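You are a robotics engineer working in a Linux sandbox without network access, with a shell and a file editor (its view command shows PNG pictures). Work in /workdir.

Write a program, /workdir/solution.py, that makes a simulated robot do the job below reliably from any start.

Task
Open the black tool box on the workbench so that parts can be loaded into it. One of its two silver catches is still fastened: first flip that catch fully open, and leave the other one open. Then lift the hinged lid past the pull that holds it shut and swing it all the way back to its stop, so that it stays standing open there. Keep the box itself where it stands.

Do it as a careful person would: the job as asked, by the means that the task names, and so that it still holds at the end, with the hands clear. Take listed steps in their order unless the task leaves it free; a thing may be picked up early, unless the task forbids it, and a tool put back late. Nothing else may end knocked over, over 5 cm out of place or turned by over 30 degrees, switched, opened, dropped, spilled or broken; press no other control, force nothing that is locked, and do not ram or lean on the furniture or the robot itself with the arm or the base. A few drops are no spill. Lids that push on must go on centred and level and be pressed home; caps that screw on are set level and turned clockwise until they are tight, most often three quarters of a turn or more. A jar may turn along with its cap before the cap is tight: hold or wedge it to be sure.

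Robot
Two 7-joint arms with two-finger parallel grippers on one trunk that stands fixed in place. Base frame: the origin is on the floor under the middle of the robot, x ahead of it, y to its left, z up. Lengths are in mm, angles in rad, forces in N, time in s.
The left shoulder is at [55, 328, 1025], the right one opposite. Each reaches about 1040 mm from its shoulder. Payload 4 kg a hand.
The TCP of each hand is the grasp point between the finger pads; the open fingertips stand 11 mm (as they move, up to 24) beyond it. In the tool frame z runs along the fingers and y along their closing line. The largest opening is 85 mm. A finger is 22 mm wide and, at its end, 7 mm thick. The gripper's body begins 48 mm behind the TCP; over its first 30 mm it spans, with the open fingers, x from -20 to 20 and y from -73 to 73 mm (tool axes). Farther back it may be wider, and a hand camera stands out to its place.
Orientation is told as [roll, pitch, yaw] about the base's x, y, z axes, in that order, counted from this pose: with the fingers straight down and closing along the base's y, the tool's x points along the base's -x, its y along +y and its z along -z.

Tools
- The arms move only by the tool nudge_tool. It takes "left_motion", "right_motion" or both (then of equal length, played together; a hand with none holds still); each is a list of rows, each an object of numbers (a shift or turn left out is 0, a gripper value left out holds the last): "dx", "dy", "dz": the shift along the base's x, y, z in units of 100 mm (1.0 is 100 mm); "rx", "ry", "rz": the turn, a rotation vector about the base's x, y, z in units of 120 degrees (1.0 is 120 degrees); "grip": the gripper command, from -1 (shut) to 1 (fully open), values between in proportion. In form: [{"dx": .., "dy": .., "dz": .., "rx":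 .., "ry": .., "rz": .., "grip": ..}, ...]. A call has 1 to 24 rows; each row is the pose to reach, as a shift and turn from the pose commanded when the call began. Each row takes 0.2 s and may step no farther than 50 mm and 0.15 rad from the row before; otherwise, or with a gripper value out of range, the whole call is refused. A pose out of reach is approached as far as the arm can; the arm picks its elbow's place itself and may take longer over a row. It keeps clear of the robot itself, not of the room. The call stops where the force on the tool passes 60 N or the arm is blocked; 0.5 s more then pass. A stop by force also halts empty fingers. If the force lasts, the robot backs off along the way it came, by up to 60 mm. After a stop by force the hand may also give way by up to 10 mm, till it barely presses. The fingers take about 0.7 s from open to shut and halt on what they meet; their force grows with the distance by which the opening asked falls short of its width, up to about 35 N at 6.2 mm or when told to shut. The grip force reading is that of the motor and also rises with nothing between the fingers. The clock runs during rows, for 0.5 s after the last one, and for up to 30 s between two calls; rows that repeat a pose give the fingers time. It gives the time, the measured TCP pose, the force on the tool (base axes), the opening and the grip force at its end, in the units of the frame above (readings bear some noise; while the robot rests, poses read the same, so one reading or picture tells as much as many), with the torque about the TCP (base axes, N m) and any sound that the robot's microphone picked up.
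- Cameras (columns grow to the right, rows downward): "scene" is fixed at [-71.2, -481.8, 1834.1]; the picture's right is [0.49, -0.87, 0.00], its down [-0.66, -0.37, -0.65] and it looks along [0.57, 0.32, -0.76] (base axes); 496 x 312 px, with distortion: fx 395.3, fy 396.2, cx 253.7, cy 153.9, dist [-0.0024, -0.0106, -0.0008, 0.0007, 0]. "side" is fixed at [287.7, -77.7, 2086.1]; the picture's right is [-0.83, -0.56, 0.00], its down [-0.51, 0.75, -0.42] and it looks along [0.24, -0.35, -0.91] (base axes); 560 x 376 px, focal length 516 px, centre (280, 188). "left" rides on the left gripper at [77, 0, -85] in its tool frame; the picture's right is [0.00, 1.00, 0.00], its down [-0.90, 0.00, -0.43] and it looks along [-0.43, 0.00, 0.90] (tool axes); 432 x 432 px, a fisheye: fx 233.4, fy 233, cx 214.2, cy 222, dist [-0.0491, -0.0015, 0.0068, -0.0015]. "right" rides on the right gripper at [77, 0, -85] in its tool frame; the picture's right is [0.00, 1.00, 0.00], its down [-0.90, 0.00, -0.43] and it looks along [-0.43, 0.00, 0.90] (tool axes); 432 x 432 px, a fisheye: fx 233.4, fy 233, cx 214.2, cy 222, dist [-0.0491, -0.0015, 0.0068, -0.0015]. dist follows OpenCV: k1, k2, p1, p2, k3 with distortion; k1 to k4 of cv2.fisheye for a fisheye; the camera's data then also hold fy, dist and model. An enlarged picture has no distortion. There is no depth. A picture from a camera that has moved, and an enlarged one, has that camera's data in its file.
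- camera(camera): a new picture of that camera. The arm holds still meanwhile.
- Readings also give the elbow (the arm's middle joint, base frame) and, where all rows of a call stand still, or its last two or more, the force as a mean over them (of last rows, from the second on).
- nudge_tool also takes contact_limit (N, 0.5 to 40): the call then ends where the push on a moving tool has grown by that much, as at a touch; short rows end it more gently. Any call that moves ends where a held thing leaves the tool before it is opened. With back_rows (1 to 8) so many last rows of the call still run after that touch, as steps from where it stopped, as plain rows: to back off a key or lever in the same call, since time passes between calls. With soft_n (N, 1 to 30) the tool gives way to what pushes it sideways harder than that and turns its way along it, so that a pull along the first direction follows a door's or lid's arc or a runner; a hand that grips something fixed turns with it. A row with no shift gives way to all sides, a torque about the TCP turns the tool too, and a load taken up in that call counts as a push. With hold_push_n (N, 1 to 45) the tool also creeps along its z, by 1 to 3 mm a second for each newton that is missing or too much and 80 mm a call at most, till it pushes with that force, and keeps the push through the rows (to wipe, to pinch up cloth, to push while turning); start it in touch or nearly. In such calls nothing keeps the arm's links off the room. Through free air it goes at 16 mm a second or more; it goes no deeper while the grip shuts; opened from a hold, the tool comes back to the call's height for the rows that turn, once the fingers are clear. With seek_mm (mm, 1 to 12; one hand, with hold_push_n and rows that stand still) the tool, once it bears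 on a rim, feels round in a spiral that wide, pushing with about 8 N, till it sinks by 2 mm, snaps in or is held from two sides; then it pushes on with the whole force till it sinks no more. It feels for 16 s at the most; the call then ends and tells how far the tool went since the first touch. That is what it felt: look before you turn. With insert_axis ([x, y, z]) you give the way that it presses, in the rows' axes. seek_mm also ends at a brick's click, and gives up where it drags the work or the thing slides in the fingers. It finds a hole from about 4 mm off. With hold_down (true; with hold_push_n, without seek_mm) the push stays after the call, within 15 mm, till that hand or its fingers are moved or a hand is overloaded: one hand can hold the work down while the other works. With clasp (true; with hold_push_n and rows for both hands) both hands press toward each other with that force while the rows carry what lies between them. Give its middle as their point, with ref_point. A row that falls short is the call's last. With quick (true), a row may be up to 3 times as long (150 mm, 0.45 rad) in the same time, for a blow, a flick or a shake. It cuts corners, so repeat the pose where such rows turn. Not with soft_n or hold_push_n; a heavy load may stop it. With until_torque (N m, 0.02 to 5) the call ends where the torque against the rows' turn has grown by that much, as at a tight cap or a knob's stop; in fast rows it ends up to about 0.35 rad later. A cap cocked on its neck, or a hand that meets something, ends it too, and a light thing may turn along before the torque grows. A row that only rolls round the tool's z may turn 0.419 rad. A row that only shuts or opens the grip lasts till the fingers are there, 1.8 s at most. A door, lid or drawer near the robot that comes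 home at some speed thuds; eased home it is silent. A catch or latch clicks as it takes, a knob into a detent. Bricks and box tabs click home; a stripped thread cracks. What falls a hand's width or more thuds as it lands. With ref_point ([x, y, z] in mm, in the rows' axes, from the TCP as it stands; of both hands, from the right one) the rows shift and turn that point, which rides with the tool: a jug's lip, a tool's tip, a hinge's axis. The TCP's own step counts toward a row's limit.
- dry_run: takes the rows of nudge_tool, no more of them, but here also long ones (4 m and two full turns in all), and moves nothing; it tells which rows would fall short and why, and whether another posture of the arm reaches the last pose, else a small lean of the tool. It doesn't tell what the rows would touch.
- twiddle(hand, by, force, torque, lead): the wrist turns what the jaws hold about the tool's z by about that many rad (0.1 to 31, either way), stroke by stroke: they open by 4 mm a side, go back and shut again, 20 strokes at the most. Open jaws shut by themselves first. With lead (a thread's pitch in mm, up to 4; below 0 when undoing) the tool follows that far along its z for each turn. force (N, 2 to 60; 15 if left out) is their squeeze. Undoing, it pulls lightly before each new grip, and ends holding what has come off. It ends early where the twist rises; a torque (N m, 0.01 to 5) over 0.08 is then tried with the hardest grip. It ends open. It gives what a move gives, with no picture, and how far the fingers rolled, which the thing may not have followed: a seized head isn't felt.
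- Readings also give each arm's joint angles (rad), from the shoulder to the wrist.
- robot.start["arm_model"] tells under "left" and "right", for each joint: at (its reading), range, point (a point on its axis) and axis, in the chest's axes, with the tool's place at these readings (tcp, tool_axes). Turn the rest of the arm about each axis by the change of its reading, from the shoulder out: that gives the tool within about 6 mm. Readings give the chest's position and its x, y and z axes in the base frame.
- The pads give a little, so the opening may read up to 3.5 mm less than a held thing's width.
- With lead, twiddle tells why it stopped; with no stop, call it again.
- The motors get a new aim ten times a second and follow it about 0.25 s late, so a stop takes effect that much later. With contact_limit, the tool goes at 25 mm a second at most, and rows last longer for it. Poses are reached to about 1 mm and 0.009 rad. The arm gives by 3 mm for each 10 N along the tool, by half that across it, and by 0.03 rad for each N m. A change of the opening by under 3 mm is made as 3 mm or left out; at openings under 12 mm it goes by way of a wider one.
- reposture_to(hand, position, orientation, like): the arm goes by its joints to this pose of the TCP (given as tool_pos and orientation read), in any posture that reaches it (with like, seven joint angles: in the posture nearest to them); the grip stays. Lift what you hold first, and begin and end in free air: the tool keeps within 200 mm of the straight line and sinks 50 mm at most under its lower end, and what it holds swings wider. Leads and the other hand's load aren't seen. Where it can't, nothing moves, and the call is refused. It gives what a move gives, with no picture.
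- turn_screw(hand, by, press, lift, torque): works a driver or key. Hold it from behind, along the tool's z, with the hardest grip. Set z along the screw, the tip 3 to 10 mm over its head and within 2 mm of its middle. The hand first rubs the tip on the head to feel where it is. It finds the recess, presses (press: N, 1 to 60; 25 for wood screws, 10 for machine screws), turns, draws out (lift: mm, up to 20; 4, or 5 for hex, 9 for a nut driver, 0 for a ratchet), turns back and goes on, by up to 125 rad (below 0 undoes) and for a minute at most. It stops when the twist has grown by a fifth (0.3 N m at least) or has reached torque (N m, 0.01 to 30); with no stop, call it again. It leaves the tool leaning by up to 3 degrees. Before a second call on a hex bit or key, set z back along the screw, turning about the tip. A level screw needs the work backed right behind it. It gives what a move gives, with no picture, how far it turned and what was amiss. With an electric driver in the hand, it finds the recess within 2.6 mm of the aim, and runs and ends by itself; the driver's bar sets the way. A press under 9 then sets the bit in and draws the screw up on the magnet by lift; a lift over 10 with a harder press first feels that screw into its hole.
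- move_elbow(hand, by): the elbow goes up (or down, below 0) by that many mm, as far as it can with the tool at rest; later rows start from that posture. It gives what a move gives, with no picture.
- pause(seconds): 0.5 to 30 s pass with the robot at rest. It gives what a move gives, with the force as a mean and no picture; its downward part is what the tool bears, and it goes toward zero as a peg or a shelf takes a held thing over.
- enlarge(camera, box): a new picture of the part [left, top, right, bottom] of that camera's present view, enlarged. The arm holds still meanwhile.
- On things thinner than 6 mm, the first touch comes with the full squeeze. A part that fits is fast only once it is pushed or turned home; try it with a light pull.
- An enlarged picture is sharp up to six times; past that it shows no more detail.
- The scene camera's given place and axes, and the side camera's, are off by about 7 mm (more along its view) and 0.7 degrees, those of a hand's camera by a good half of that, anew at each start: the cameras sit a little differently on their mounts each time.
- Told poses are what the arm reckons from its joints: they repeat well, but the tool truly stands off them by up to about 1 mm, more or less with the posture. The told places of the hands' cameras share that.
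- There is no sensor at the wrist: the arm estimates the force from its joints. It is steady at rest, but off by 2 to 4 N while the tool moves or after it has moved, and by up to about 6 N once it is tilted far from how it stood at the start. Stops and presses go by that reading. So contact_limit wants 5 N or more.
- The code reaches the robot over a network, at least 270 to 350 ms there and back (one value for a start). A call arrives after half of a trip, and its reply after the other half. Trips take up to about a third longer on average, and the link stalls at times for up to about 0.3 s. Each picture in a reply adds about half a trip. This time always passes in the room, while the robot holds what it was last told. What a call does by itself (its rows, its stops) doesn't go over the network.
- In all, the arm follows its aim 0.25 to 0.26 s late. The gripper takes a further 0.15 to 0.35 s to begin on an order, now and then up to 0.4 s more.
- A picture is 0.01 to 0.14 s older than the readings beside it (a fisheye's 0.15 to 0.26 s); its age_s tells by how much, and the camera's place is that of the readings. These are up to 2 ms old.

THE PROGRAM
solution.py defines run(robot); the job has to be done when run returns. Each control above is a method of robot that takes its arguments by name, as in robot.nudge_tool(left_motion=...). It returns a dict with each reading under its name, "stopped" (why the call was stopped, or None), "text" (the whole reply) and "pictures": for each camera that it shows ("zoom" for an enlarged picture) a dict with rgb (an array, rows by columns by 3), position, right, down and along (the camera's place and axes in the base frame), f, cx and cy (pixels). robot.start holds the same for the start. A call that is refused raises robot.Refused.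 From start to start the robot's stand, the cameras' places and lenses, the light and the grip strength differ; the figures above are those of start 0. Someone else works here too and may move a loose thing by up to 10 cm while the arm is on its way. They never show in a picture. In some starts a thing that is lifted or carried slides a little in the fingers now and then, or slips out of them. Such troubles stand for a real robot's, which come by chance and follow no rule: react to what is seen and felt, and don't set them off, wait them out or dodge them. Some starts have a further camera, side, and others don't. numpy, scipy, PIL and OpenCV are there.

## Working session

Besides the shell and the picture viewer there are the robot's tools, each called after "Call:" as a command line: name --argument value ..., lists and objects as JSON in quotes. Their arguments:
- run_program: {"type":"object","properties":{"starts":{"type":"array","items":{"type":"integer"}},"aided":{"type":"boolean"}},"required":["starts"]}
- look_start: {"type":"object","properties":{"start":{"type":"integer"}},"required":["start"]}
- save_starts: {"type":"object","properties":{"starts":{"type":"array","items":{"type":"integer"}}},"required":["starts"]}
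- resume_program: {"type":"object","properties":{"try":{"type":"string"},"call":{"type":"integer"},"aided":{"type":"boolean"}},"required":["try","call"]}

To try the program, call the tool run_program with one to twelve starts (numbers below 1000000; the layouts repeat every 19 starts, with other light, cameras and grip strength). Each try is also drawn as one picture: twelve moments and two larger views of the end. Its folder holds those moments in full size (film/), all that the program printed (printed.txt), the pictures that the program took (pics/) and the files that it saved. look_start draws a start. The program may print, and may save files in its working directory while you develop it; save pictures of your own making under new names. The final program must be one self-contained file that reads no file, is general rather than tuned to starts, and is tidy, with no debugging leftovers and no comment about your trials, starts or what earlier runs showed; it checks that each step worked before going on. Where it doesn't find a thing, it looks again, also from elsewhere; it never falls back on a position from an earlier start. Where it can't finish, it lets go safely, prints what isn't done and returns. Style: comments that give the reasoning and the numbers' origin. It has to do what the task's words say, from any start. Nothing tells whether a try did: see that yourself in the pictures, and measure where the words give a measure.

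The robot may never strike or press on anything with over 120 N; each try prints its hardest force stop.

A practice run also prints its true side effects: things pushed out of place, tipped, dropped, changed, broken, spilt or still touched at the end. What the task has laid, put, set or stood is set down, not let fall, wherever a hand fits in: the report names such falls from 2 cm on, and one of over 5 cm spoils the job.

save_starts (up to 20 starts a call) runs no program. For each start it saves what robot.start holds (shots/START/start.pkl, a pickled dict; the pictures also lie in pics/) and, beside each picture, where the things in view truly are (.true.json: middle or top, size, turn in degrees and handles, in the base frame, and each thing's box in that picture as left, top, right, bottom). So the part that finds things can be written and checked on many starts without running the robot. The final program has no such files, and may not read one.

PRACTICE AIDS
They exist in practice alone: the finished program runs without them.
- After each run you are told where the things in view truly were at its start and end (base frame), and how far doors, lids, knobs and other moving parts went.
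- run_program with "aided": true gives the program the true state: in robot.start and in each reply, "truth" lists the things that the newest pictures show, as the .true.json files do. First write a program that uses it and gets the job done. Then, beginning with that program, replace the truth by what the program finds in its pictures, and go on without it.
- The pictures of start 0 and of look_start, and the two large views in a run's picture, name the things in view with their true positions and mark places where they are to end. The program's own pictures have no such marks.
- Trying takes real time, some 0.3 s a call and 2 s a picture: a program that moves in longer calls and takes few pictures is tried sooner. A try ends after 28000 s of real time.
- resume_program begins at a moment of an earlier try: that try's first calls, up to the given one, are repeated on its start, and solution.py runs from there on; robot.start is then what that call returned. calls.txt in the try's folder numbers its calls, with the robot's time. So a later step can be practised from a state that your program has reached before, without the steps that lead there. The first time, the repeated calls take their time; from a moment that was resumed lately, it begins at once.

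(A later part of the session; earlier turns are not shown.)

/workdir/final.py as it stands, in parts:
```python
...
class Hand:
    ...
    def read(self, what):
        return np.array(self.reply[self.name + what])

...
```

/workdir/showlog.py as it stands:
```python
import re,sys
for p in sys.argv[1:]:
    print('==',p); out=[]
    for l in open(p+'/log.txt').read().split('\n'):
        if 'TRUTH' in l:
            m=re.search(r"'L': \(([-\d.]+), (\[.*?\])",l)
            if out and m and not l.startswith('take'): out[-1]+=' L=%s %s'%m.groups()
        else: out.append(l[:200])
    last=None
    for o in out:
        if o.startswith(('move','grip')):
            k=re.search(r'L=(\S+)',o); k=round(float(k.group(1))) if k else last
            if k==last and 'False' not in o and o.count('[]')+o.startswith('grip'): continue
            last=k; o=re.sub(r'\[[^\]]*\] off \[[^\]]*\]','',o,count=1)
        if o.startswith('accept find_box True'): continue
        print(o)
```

Call:
run_program --starts '[3,7,8]' --aided true

```text
start 3: the program ran to its end; ended at 192 s after 70 calls; force stops 0; side effects: none; picture: runs/021_start3/film.png
truly, at the start (base frame, mm): tool box right catch middle [489.0, -572.0, 953.0], turned to -0.0 degrees (shut 0.0, open 90.0); tool box lid middle [599.0, -460.0, 970.0], turned to -0.0 degrees (shut 0.0, open 105.0); glue bottle cap middle [410.0, 350.0, 960.0], turned 90.0 degrees; wood glue bottle middle [410.0, 350.0, 875.0], turned 90.0 degrees; wood scrap middle [454.0, 228.0, 808.0], turned 150.0 degrees; steel parts dish middle [470.0, 215.0, 816.0], turned 180.0 degrees; wood scrap middle [488.0, 227.0, 808.0], turned -160.0 degrees; wood scrap middle [455.0, 200.0, 808.0], turned -175.0 degrees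; glue dish middle [540.0, 330.0, 813.0], turned 180.0 degrees; wood scrap middle [484.0, 199.0, 809.0], turned -105.0 degrees; tool box left catch middle [436.0, -348.0, 901.0], turned to 90.0 degrees (shut 0.0, open 90.0); hand brush middle [525.0, 100.0, 839.0], turned 180.0 degrees; glue cup middle [615.0, 370.0, 825.0], turned 180.0 degrees; drill direction switch middle [474.0, -44.0, 964.0], slid to 4.0 (shut -4.0, open 4.0); cordless drill middle [481.0, -40.0, 936.0], turned 0.0 degrees; drill trigger middle [502.0, -40.0, 952.0], slid to -0.0 (shut 0.0, open 9.0)
truly, at the end (base frame, mm): tool box right catch middle [436.0, -573.0, 901.0], turned to 90.0 degrees (shut 0.0, open 90.0); tool box lid middle [774.0, -460.0, 1020.0], turned to 105.0 degrees (shut 0.0, open 105.0); tool box left catch middle [436.0, -349.0, 901.0], turned to 90.0 degrees (shut 0.0, open 90.0); drill direction switch middle [474.0, -44.0, 964.0], slid to 4.0 (shut -4.0, open 4.0); cordless drill middle [481.0, -40.0, 936.0], turned 0.0 degrees; drill trigger middle [502.0, -40.0, 952.0], slid to -0.0 (shut 0.0, open 9.0); drill chuck middle [577.0, -40.0, 996.0], turned to -0.0 degrees (shut 0.0, open 360.0); drill battery middle [480.0, -40.0, 823.0], turned 0.0 degrees; hand brush middle [525.0, 100.0, 839.0], turned 180.0 degrees; tool box middle [599.0, -461.0, 865.0], turned -90.0 degrees
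truly, parts that move: tool box right catch turns from 0 (shut) to 90 (open) degrees: -0 at the start, -0 to 90 on the way, 90 at the end; tool box lid turns from 0 (shut) to 105 (open) degrees: -0 at the start, -0 to 105 on the way, 105 at the end; tool box left catch turns from 0 (shut) to 90 (open) degrees: 90 at the start, 90 to 90 on the way, 90 at the end; drill direction switch slides from -4 (shut) to 4 (open) mm: 4 at the start, 4 to 4 on the way, 4 at the end; drill trigger slides from 0 (shut) to 9 (open) mm: -0 at the start, -0 to -0 on the way, -0 at the end; spare bar clamp release tab turns from 0 (shut) to 18 (open) degrees: -0 at the start, -0 to -0 on the way, -0 at the end; drill chuck turns from 0 (shut) to 360 (open) degrees: -0 at the start, -0 to -0 on the way, -0 at the end
Done: both catches are open and the lid stands at 105 degrees.

start 7: the program ran to its end; ended at 209 s after 78 calls; force stops 0; side effects: none; picture: runs/021_start7/film.png
truly, at the start (base frame, mm): tool box right catch middle [821.0, -58.0, 953.0], turned to -0.0 degrees (shut 0.0, open 90.0); tool box lid middle [820.0, 98.0, 970.0], turned to -0.0 degrees (shut 0.0, open 105.0); drill direction switch middle [437.0, 304.0, 964.0], slid to 4.0 (shut -4.0, open 4.0); cordless drill middle [439.0, 312.0, 936.0], turned 45.0 degrees; drill chuck middle [507.0, 380.0, 996.0], turned to -0.0 degrees (shut 0.0, open 360.0)
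truly, at the end (base frame, mm): tool box right catch middle [783.0, -97.0, 901.0], turned to 90.0 degrees (shut 0.0, open 90.0); tool box lid middle [943.0, 221.0, 1020.0], turned to 105.0 degrees (shut 0.0, open 105.0); tool box left catch middle [625.0, 62.0, 901.0], turned to 90.0 degrees (shut 0.0, open 90.0); drill direction switch middle [437.0, 304.0, 964.0], slid to 4.0 (shut -4.0, open 4.0); drill chuck middle [507.0, 380.0, 996.0], turned to -0.0 degrees (shut 0.0, open 360.0); drill trigger middle [454.0, 327.0, 952.0], slid to -0.0 (shut 0.0, open 9.0); cordless drill middle [439.0, 312.0, 936.0], turned 45.0 degrees; aluminium ruler middle [1022.0, -194.0, 801.0], turned -132.0 degrees; short video lamp middle [638.0, -680.0, 793.0], turned -135.0 degrees; tool box middle [820.0, 98.0, 865.0], turned -45.0 degrees
truly, parts that move: tool box right catch turns from 0 (shut) to 90 (open) degrees: -0 at the start, -0 to 90 on the way, 90 at the end; tool box lid turns from 0 (shut) to 105 (open) degrees: -0 at the start, -0 to 105 on the way, 105 at the end; drill direction switch slides from -4 (shut) to 4 (open) mm: 4 at the start, 4 to 4 on the way, 4 at the end; drill chuck turns from 0 (shut) to 360 (open) degrees: -0 at the start, -0 to -0 on the way, -0 at the end; tool box left catch turns from 0 (shut) to 90 (open) degrees: 90 at the start, 90 to 90 on the way, 90 at the end; drill trigger slides from 0 (shut) to 9 (open) mm: -0 at the start, -0 to -0 on the way, -0 at the end; spare bar clamp release tab turns from 0 (shut) to 18 (open) degrees: -0 at the start, -0 to -0 on the way, -0 at the end
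Done: both catches are open and the lid stands at 104 degrees.

start 8: the program ran to its end; ended at 180 s after 67 calls; force stops 0; side effects: none; picture: runs/021_start8/film.png
truly, at the start (base frame, mm): tool box right catch middle [857.0, -23.0, 953.0], turned to -0.0 degrees (shut 0.0, open 90.0); tool box lid middle [855.0, 134.0, 970.0], turned to -0.0 degrees (shut 0.0, open 105.0); drill direction switch middle [473.0, 340.0, 964.0], slid to 4.0 (shut -4.0, open 4.0); cordless drill middle [474.0, 347.0, 936.0], turned 45.0 degrees; drill chuck middle [542.0, 415.0, 996.0], turned to -0.0 degrees (shut 0.0, open 360.0)
truly, at the end (base frame, mm): tool box right catch middle [818.0, -61.0, 901.0], turned to 90.0 degrees (shut 0.0, open 90.0); tool box lid middle [979.0, 257.0, 1020.0], turned to 105.0 degrees (shut 0.0, open 105.0); tool box left catch middle [660.0, 98.0, 901.0], turned to 90.0 degrees (shut 0.0, open 90.0); drill direction switch middle [473.0, 340.0, 964.0], slid to 4.0 (shut -4.0, open 4.0); drill chuck middle [542.0, 415.0, 996.0], turned to -0.0 degrees (shut 0.0, open 360.0); drill trigger middle [490.0, 362.0, 952.0], slid to -0.0 (shut 0.0, open 9.0); cordless drill middle [474.0, 347.0, 936.0], turned 45.0 degrees; aluminium ruler middle [1057.0, -159.0, 801.0], turned -132.0 degrees; short video lamp middle [673.0, -645.0, 793.0], turned -135.0 degrees; tool box middle [855.0, 134.0, 865.0], turned -45.0 degrees
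truly, parts that move: tool box right catch turns from 0 (shut) to 90 (open) degrees: -0 at the start, -0 to 90 on the way, 90 at the end; tool box lid turns from 0 (shut) to 105 (open) degrees: -0 at the start, -0 to 105 on the way, 105 at the end; drill direction switch slides from -4 (shut) to 4 (open) mm: 4 at the start, 4 to 4 on the way, 4 at the end; drill chuck turns from 0 (shut) to 360 (open) degrees: -0 at the start, -0 to -0 on the way, -0 at the end; tool box left catch turns from 0 (shut) to 90 (open) degrees: 90 at the start, 90 to 90 on the way, 90 at the end; drill trigger slides from 0 (shut) to 9 (open) mm: -0 at the start, -0 to -0 on the way, -0 at the end; spare bar clamp release tab turns from 0 (shut) to 18 (open) degrees: -0 at the start, -0 to -0 on the way, -0 at the end
Done: both catches are open and the lid stands at 105 degrees.
```

```bash
cd /workdir && for s in 3 7 8; do python3 showlog.py runs/021_start$s | sed -n '/FAULT B/,$p' | cut -c1-130; done
```

```text
### FAULT B
move right True  F [-1.6  2.2 -4.8] None [] L=62.3 [706.0, -460.0, 928.0]
move right True  F [-0.9  1.1 -3.7] None [] L=51.9 [706.0, -460.0, 928.0]
accept find_lid True 0.75 [ 704.2 -460.2  927.5] yaw 0.8 lid 52.3
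move right True  F [-0.1  2.  -3. ] None [] L=63.8 [706.0, -461.0, 928.0]
move right True  F [-1.   1.5 -3.2] None [] L=53.9 [706.0, -461.0, 928.0]
accept find_lid True 0.70 [ 704.6 -460.4  926.7] yaw 0.6 lid 54.6
move right True  F [-2.   2.5 -1.7] None [] L=65.7 [706.0, -461.0, 928.0]
move right True  F [-1.6  2.8 -2. ] None [] L=55.8 [706.0, -461.0, 928.0]
accept find_lid True 0.72 [ 705.2 -461.4  926.2] yaw 0.2 lid 57.0
move right True  F [-3.   0.3 -1.7] None [] L=67.6 [706.0, -461.0, 928.0]
accept find_lid True 0.75 [ 705.6 -461.6  926. ] yaw 0.0 lid 68.9
balance None
move right True  F [3.3 0.  1.4] None [] L=103.1 [705.0, -460.0, 928.0]
grip right 40 -> 40.0 t=183.2 L=105.0 [705.0, -460.0, 928.0]
accept find_lid True 0.88 [ 705.8 -461.9  925.9] yaw -0.0 lid 105.3

### FAULT B
move left True  F [-2.7 -6.2  0.6] None [] L=62.5 [895.0, 173.0, 928.0]
move left True  F [-2.2 -6.   1.6] None [] L=52.0 [895.0, 173.0, 928.0]
accept find_lid True 0.76 [894.2 173.2 928.3] yaw 44.3 lid 51.2
move left True  F [-3.1 -7.1  0.5] None [] L=64.7 [895.0, 173.0, 928.0]
move left True  F [-3.  -6.1  1. ] None [] L=54.3 [895.0, 173.0, 928.0]
accept find_lid True 0.74 [894.3 173.5 927.8] yaw 44.4 lid 54.0
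move left True  F [-2.  -7.1  0.8] None [] L=66.3 [895.0, 173.0, 928.0]
move left True  F [-2.6 -5.1  0.9] None [] L=56.1 [895.0, 173.0, 928.0]
accept find_lid True 0.73 [894.6 174.  927.2] yaw 44.5 lid 55.9
move left True  F [-2.7 -8.3  1.8] None [] L=68.2 [895.0, 173.0, 928.0]
accept find_lid True 0.80 [894.1 175.  926.8] yaw 45.2 lid 69.0
balance None
### FAULT D
accept find_lid True 0.80 [893.9 175.1 926.4] yaw 45.2 lid 69.1
move left True  F [ 0.4 -5.   4.2] None [] L=103.4 [895.0, 173.0, 928.0]
grip left 40 -> 40.0 t=201.2 L=105.0 [895.0, 173.0, 928.0]
accept find_lid True 0.86 [894.2 175.7 926.4] yaw 45.1 lid 104.4

### FAULT B
move left True  F [-0.4 -1.8 -2. ] None [] L=62.4 [930.0, 208.0, 928.0]
move left True  F [-2.2 -0.9 -2.2] None [] L=52.4 [930.0, 208.0, 928.0]
accept find_lid True 0.78 [931.4 207.7 928.6] yaw 44.3 lid 52.2
move left True  F [-1.4 -2.  -2.3] None [] L=64.7 [930.0, 208.0, 928.0]
move left True  F [-2.3 -1.3 -2.6] None [] L=54.4 [930.0, 208.0, 928.0]
accept find_lid True 0.78 [931.4 208.4 928.3] yaw 44.4 lid 54.4
move left True  F [-1.4 -1.9 -3. ] None [] L=66.7 [930.0, 208.0, 928.0]
accept find_lid True 0.84 [931.3 208.7 928.2] yaw 44.6 lid 66.8
balance None
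move left True  F [ 0.5  0.7 -0.1] None [] L=103.8 [930.0, 208.0, 928.0]
grip left 40 -> 39.9 t=172.4 L=105.0 [930.0, 208.0, 928.0]
accept find_lid True 0.88 [930.8 209.3 927.9] yaw 44.5 lid 104.5
```

```bash
cd /workdir && sed -n '/^class Tracker/,/^    def catch_angle/p' final.py | tail -62; sed -n '/    def see_lid/,$p' final.py; grep -n -i "start [0-9]\|trial\|debug\|truth\|open(\|earlier\|TODO" final.py; cp final.py solution.py; python3 - <<'EOF'
import ast
src=open('/workdir/solution.py').read(); t=ast.parse(src)
import re
names=[n.name for n in ast.walk(t) if isinstance(n,(ast.FunctionDef,ast.ClassDef))]+[x.id for n in t.body if isinstance(n,ast.Assign) for tt in n.targets for x in ast.walk(tt) if isinstance(x,ast.Name)]
print([n for n in names if len(re.findall(r'\b'+n+r'\b',src))<2])
EOF
```

```text
        position, axes = hand.pose()
        state = guess.copy()
        for reach in reaches:
            hand.mount.place(view, position, axes @ turn(state[tilt], 1))
            points, normals, on_lid = box_edges(view, state)
            if len(points) < self.ENOUGH / 2:
                return 0.0, guess, prior
            offsets, pixel = view.edges(points, normals, reach)
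            moment = np.cross(points - state[:3], normals)
            slopes = np.zeros((len(points), 11))
            slopes[:, :5] = np.column_stack([normals, moment @ W, on_lid * (moment @ turn(W, state[3]) @ V)])
            slopes[:, tilt] = -np.cross(points - position, normals) @ axes
            slopes /= pixel[:, None]
            step, covariance = robust_step(slopes, offsets, reach / 2.5, guess - state, prior)
            state += step
        matched = np.sum(np.abs(offsets - slopes @ step) < 1.5)
        return matched / max(len(points), self.ENOUGH), state, covariance

    def accept(self, needed, share, state, covariance):
        if share > needed:
            self.state, self.covariance = state, covariance
        return share > needed

    def find_box(self, view, hand, needed=0.6):
        """Find the shut box where it was, or up to 120 mm from there, as someone may have moved it.

        An outline that has only slipped along the box's length still matches on about half its way,
        so a larger share is needed.
        """
        guess = np.r_[self.state[:4], 0, self.state[5:]]
        kept = self.fit(view, hand, guess, self.loosened(1), (6, 4, 3, 2))
        rise = 40 if self.covariance[2, 2] > 5 ** 2 else 0
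        found = search_near([view], self.box.to_base(BOX_MIDDLE), guess[3], 120, rise)[1]
        moved = self.fit(view, hand, np.r_[found, guess[4:]], self.loosened(30), (12, 8, 5, 3, 2))
        return self.accept(needed, *(moved if moved[0] > kept[0] + 0.1 else kept))

    def find_lid(self, view, hand):
        """Find the lid's angle by a fit from every fifth degree. The box may have slid by 20 mm.

        An arm may hide a third of the outline, so a match on half of it will do.
        """
        prior, fits = self.loosened(20, 5 * DEG), []
        for angle in np.linspace(0, LID_STOP, 22):
            guess = np.r_[self.state[:4], angle, self.state[5:]]
            share, state, covariance = self.fit(view, hand, guess, prior, (25, 18, 12, 8, 5, 3, 2))
            if share:
                # A fit may also settle on the rim's inner edges, but the step in light is smaller there.
                points, normals, _ = box_edges(view, state)
                inner, outer = view.sample(view.light, np.stack([points - 4 * normals, points + 4 * normals]))
                fits.append((share * np.nansum(outer - inner) / len(points), share, state, covariance))
        return bool(fits) and self.accept(0.5, *max(fits, key=lambda entry: entry[0])[1:])

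    def gap_shows(self, view, side):
        """Whether the lid is ajar, seen on that half of the box. From the front, its outline hardly tells."""
        # Just over the rim, the gap has a fifth of the light of the wall under it, and a shut lid has
        # about as much as that wall. The lower quartile leaves out the catches and other bright spots.
        strip = self.box.to_base(block((FRONT,), side * np.arange(40, 181, 5), span(10, 4)))
        colours = view.sample(view.rgb, np.stack([strip + 20 * W, strip - 20 * W]))
        over, under = np.nanpercentile(colours.mean(-1), 25, axis=1)
        return over < 0.45 * under

    def catch_angle(self, view, side):
    def see_lid(self, hand):
        """Measure the lid's angle, by a second look from higher up if need be. False if it cannot be told."""
        stand = hand.aim
        found = self.tracker.find_lid(hand.look(), hand)
        if not found:
            found = hand.move([backed(stand, 0, 60)]) and self.tracker.find_lid(hand.look(), hand)
            hand.move([stand])
        return found

    def check_lid(self, hand):
        """Measure the lid's angle while no hand is on it. Without that, nothing more can be done safely."""
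        if not self.see_lid(hand):
            raise Unfinished("the catches are open, but I cannot see how the lid stands")

    def share_out(self, deeper):
        """Plans for the lifter and the carrier. Each comes from its own side, so the arms do not cross."""
        box, pairs = self.tracker.box, []
        for lifter, carrier in (self.hands, self.hands[::-1]):
            lips = [LipMoves(lifter.side, yaw * DEG, deeper) for yaw in (0, 15, 30)]
            # The rim is free 160 mm from the middle, outside a catch, and at 62, between it and the lip.
            lids = [LidMoves(carrier.side, along, yaw * DEG)
                    for along, yaw in ((160, 0), (160, 12), (160, 25), (62, 12), (62, 25))]
            pairs.append((Plan(lifter, box, lips), Plan(carrier, box, lids)))
        return min(pairs, key=lambda pair: pair[0].cost + pair[1].cost)

    def raise_lid(self, lifting, carrying):
        """Lift the lid past its pull and hand it over. True if it then lies on the carrier's finger."""
        lifter, lip, carrier, lid = lifting.hand, lifting.moves, carrying.hand, carrying.moves
        # The hand that is still in front of the box makes room first.
        ready = all(plan.begin() for plan in sorted((lifting, carrying), key=lambda p: p.hand.at_home()))
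        if not (ready and self.tracker.find_box(carrier.look(), carrier) and self.approach(lifting)):
            return False

        lifter.grip(0)
        way_out = [lip.near]
        if self.go(lifter, lip.under, step=5, contact_limit=TOUCH):
            way_out = [lip.under, lip.near]
            if self.go(lifter, *lip.arc, step=4) and self.tracker.gap_shows(carrier.look(), carrier.side):
                # Six degrees more take the lip 20 mm off the lifter's tip.
                if (self.go(carrier, lid.near) and self.go(carrier, lid.inside, step=8, contact_limit=TOUCH)
                        and self.go(carrier, *lid.push(LID_AJAR, LID_AJAR + 6 * DEG), step=4)):
                    self.go(lifter, lip.clear, step=10)
                    self.go(lifter, lip.park)
                    lifter.grip(OPEN)
                    if self.tracker.gap_shows(lifter.look(), lifter.side):
                        return True
                    self.lower_lid(carrier, lid, LID_AJAR)
                    return False
                self.go(carrier, lid.near, lid.far, step=10)
        self.go(lifter, *way_out, step=4)
        self.go(lifter, lip.mid, lip.far)
        lifter.grip(OPEN)
        return False

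    def lower_lid(self, carrier, lid, angle):
        """Sink the finger to 5 degrees, where it still fits, and draw it out: a lid on it is let down."""
        way_down = lid.push(angle, 5 * DEG)
        self.go(carrier, *way_down, backed(way_down[-1], 70), step=8)
        self.go(carrier, lid.far)

    def balance_lid(self, carrier, lid, watcher):
        """Push the lid up till it stays by itself, else let it down. Ends with its angle measured."""
        start = LID_AJAR + 6 * DEG
        for top in LID_BALANCE + np.arange(TRIES) * 2 * DEG:
            if not self.go(carrier, *lid.push(start, top), step=8):
                break
            # The finger goes back along the rim's arc, so a lid that follows rests where it did before.
            start = top - 10 * DEG
            self.go(carrier, *lid.push(top, start), step=8)
            if not (self.see_lid(watcher) and self.tracker.lid_is_up):
                break
            if self.tracker.lid > top - 5 * DEG:
                return
        self.lower_lid(carrier, lid, start)
        self.check_lid(watcher)

    def lay_lid_back(self, carrier, lid, watcher):
        """Carry the standing lid to its stop and take the hand away. Ends with its angle measured."""
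        angle = self.tracker.lid
        # Farther back than this, it is already sinking to the stop by its own weight.
        if angle < LID_BALANCE + 6 * DEG:
            grasp = lid.astride(angle)
            if (self.go(carrier, backed(grasp, 40), step=10)
                    and self.go(carrier, grasp, step=8, contact_limit=TOUCH)):
                carrier.grip(20)
                # The wall is 4 mm thick; empty fingers read 0.
                if 1 < carrier.grip(0) < 10:
                    self.go(carrier, *lid.carry(angle), step=8)
                carrier.grip(40)
            carrier.move([backed(carrier.aim, 100)], step=15)
            carrier.grip(OPEN)
        self.go(carrier, lid.away)
        self.check_lid(watcher)

    def open_lid(self):
        """Open the shut lid; start over, from a new survey, where it stays shut or is let down again."""
        for attempt in range(TRIES):
            if attempt:
                self.open_catches()
            # If the tip slipped off the lip, it goes 2 mm deeper the next time.
            lifting, carrying = self.share_out(2.0 * attempt)
            if not self.raise_lid(lifting, carrying):
                continue
            team = carrying.hand, carrying.moves, lifting.hand
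            self.balance_lid(*team)
            for _ in range(TRIES):
                if self.tracker.lid_is_up:
                    self.lay_lid_back(*team)
                # From the side, the angle shows to about a degree.
                if self.tracker.lid > LID_STOP - 3 * DEG:
                    return
            if self.tracker.lid_is_up:
                raise Unfinished("the lid is up, but not at its stop")
        raise Unfinished("the catches are open, but the lid is still shut")


def run(robot):
    job = Job(robot)
    try:
        for hand in job.hands:
            hand.rise()
        job.open_catches()
        job.open_lid()
    except Unfinished as reason:
        print(f"Not done: {reason}.")
    else:
        print(f"Done: both catches are open and the lid stands at {job.tracker.lid / DEG:.0f} degrees.")
[]
```

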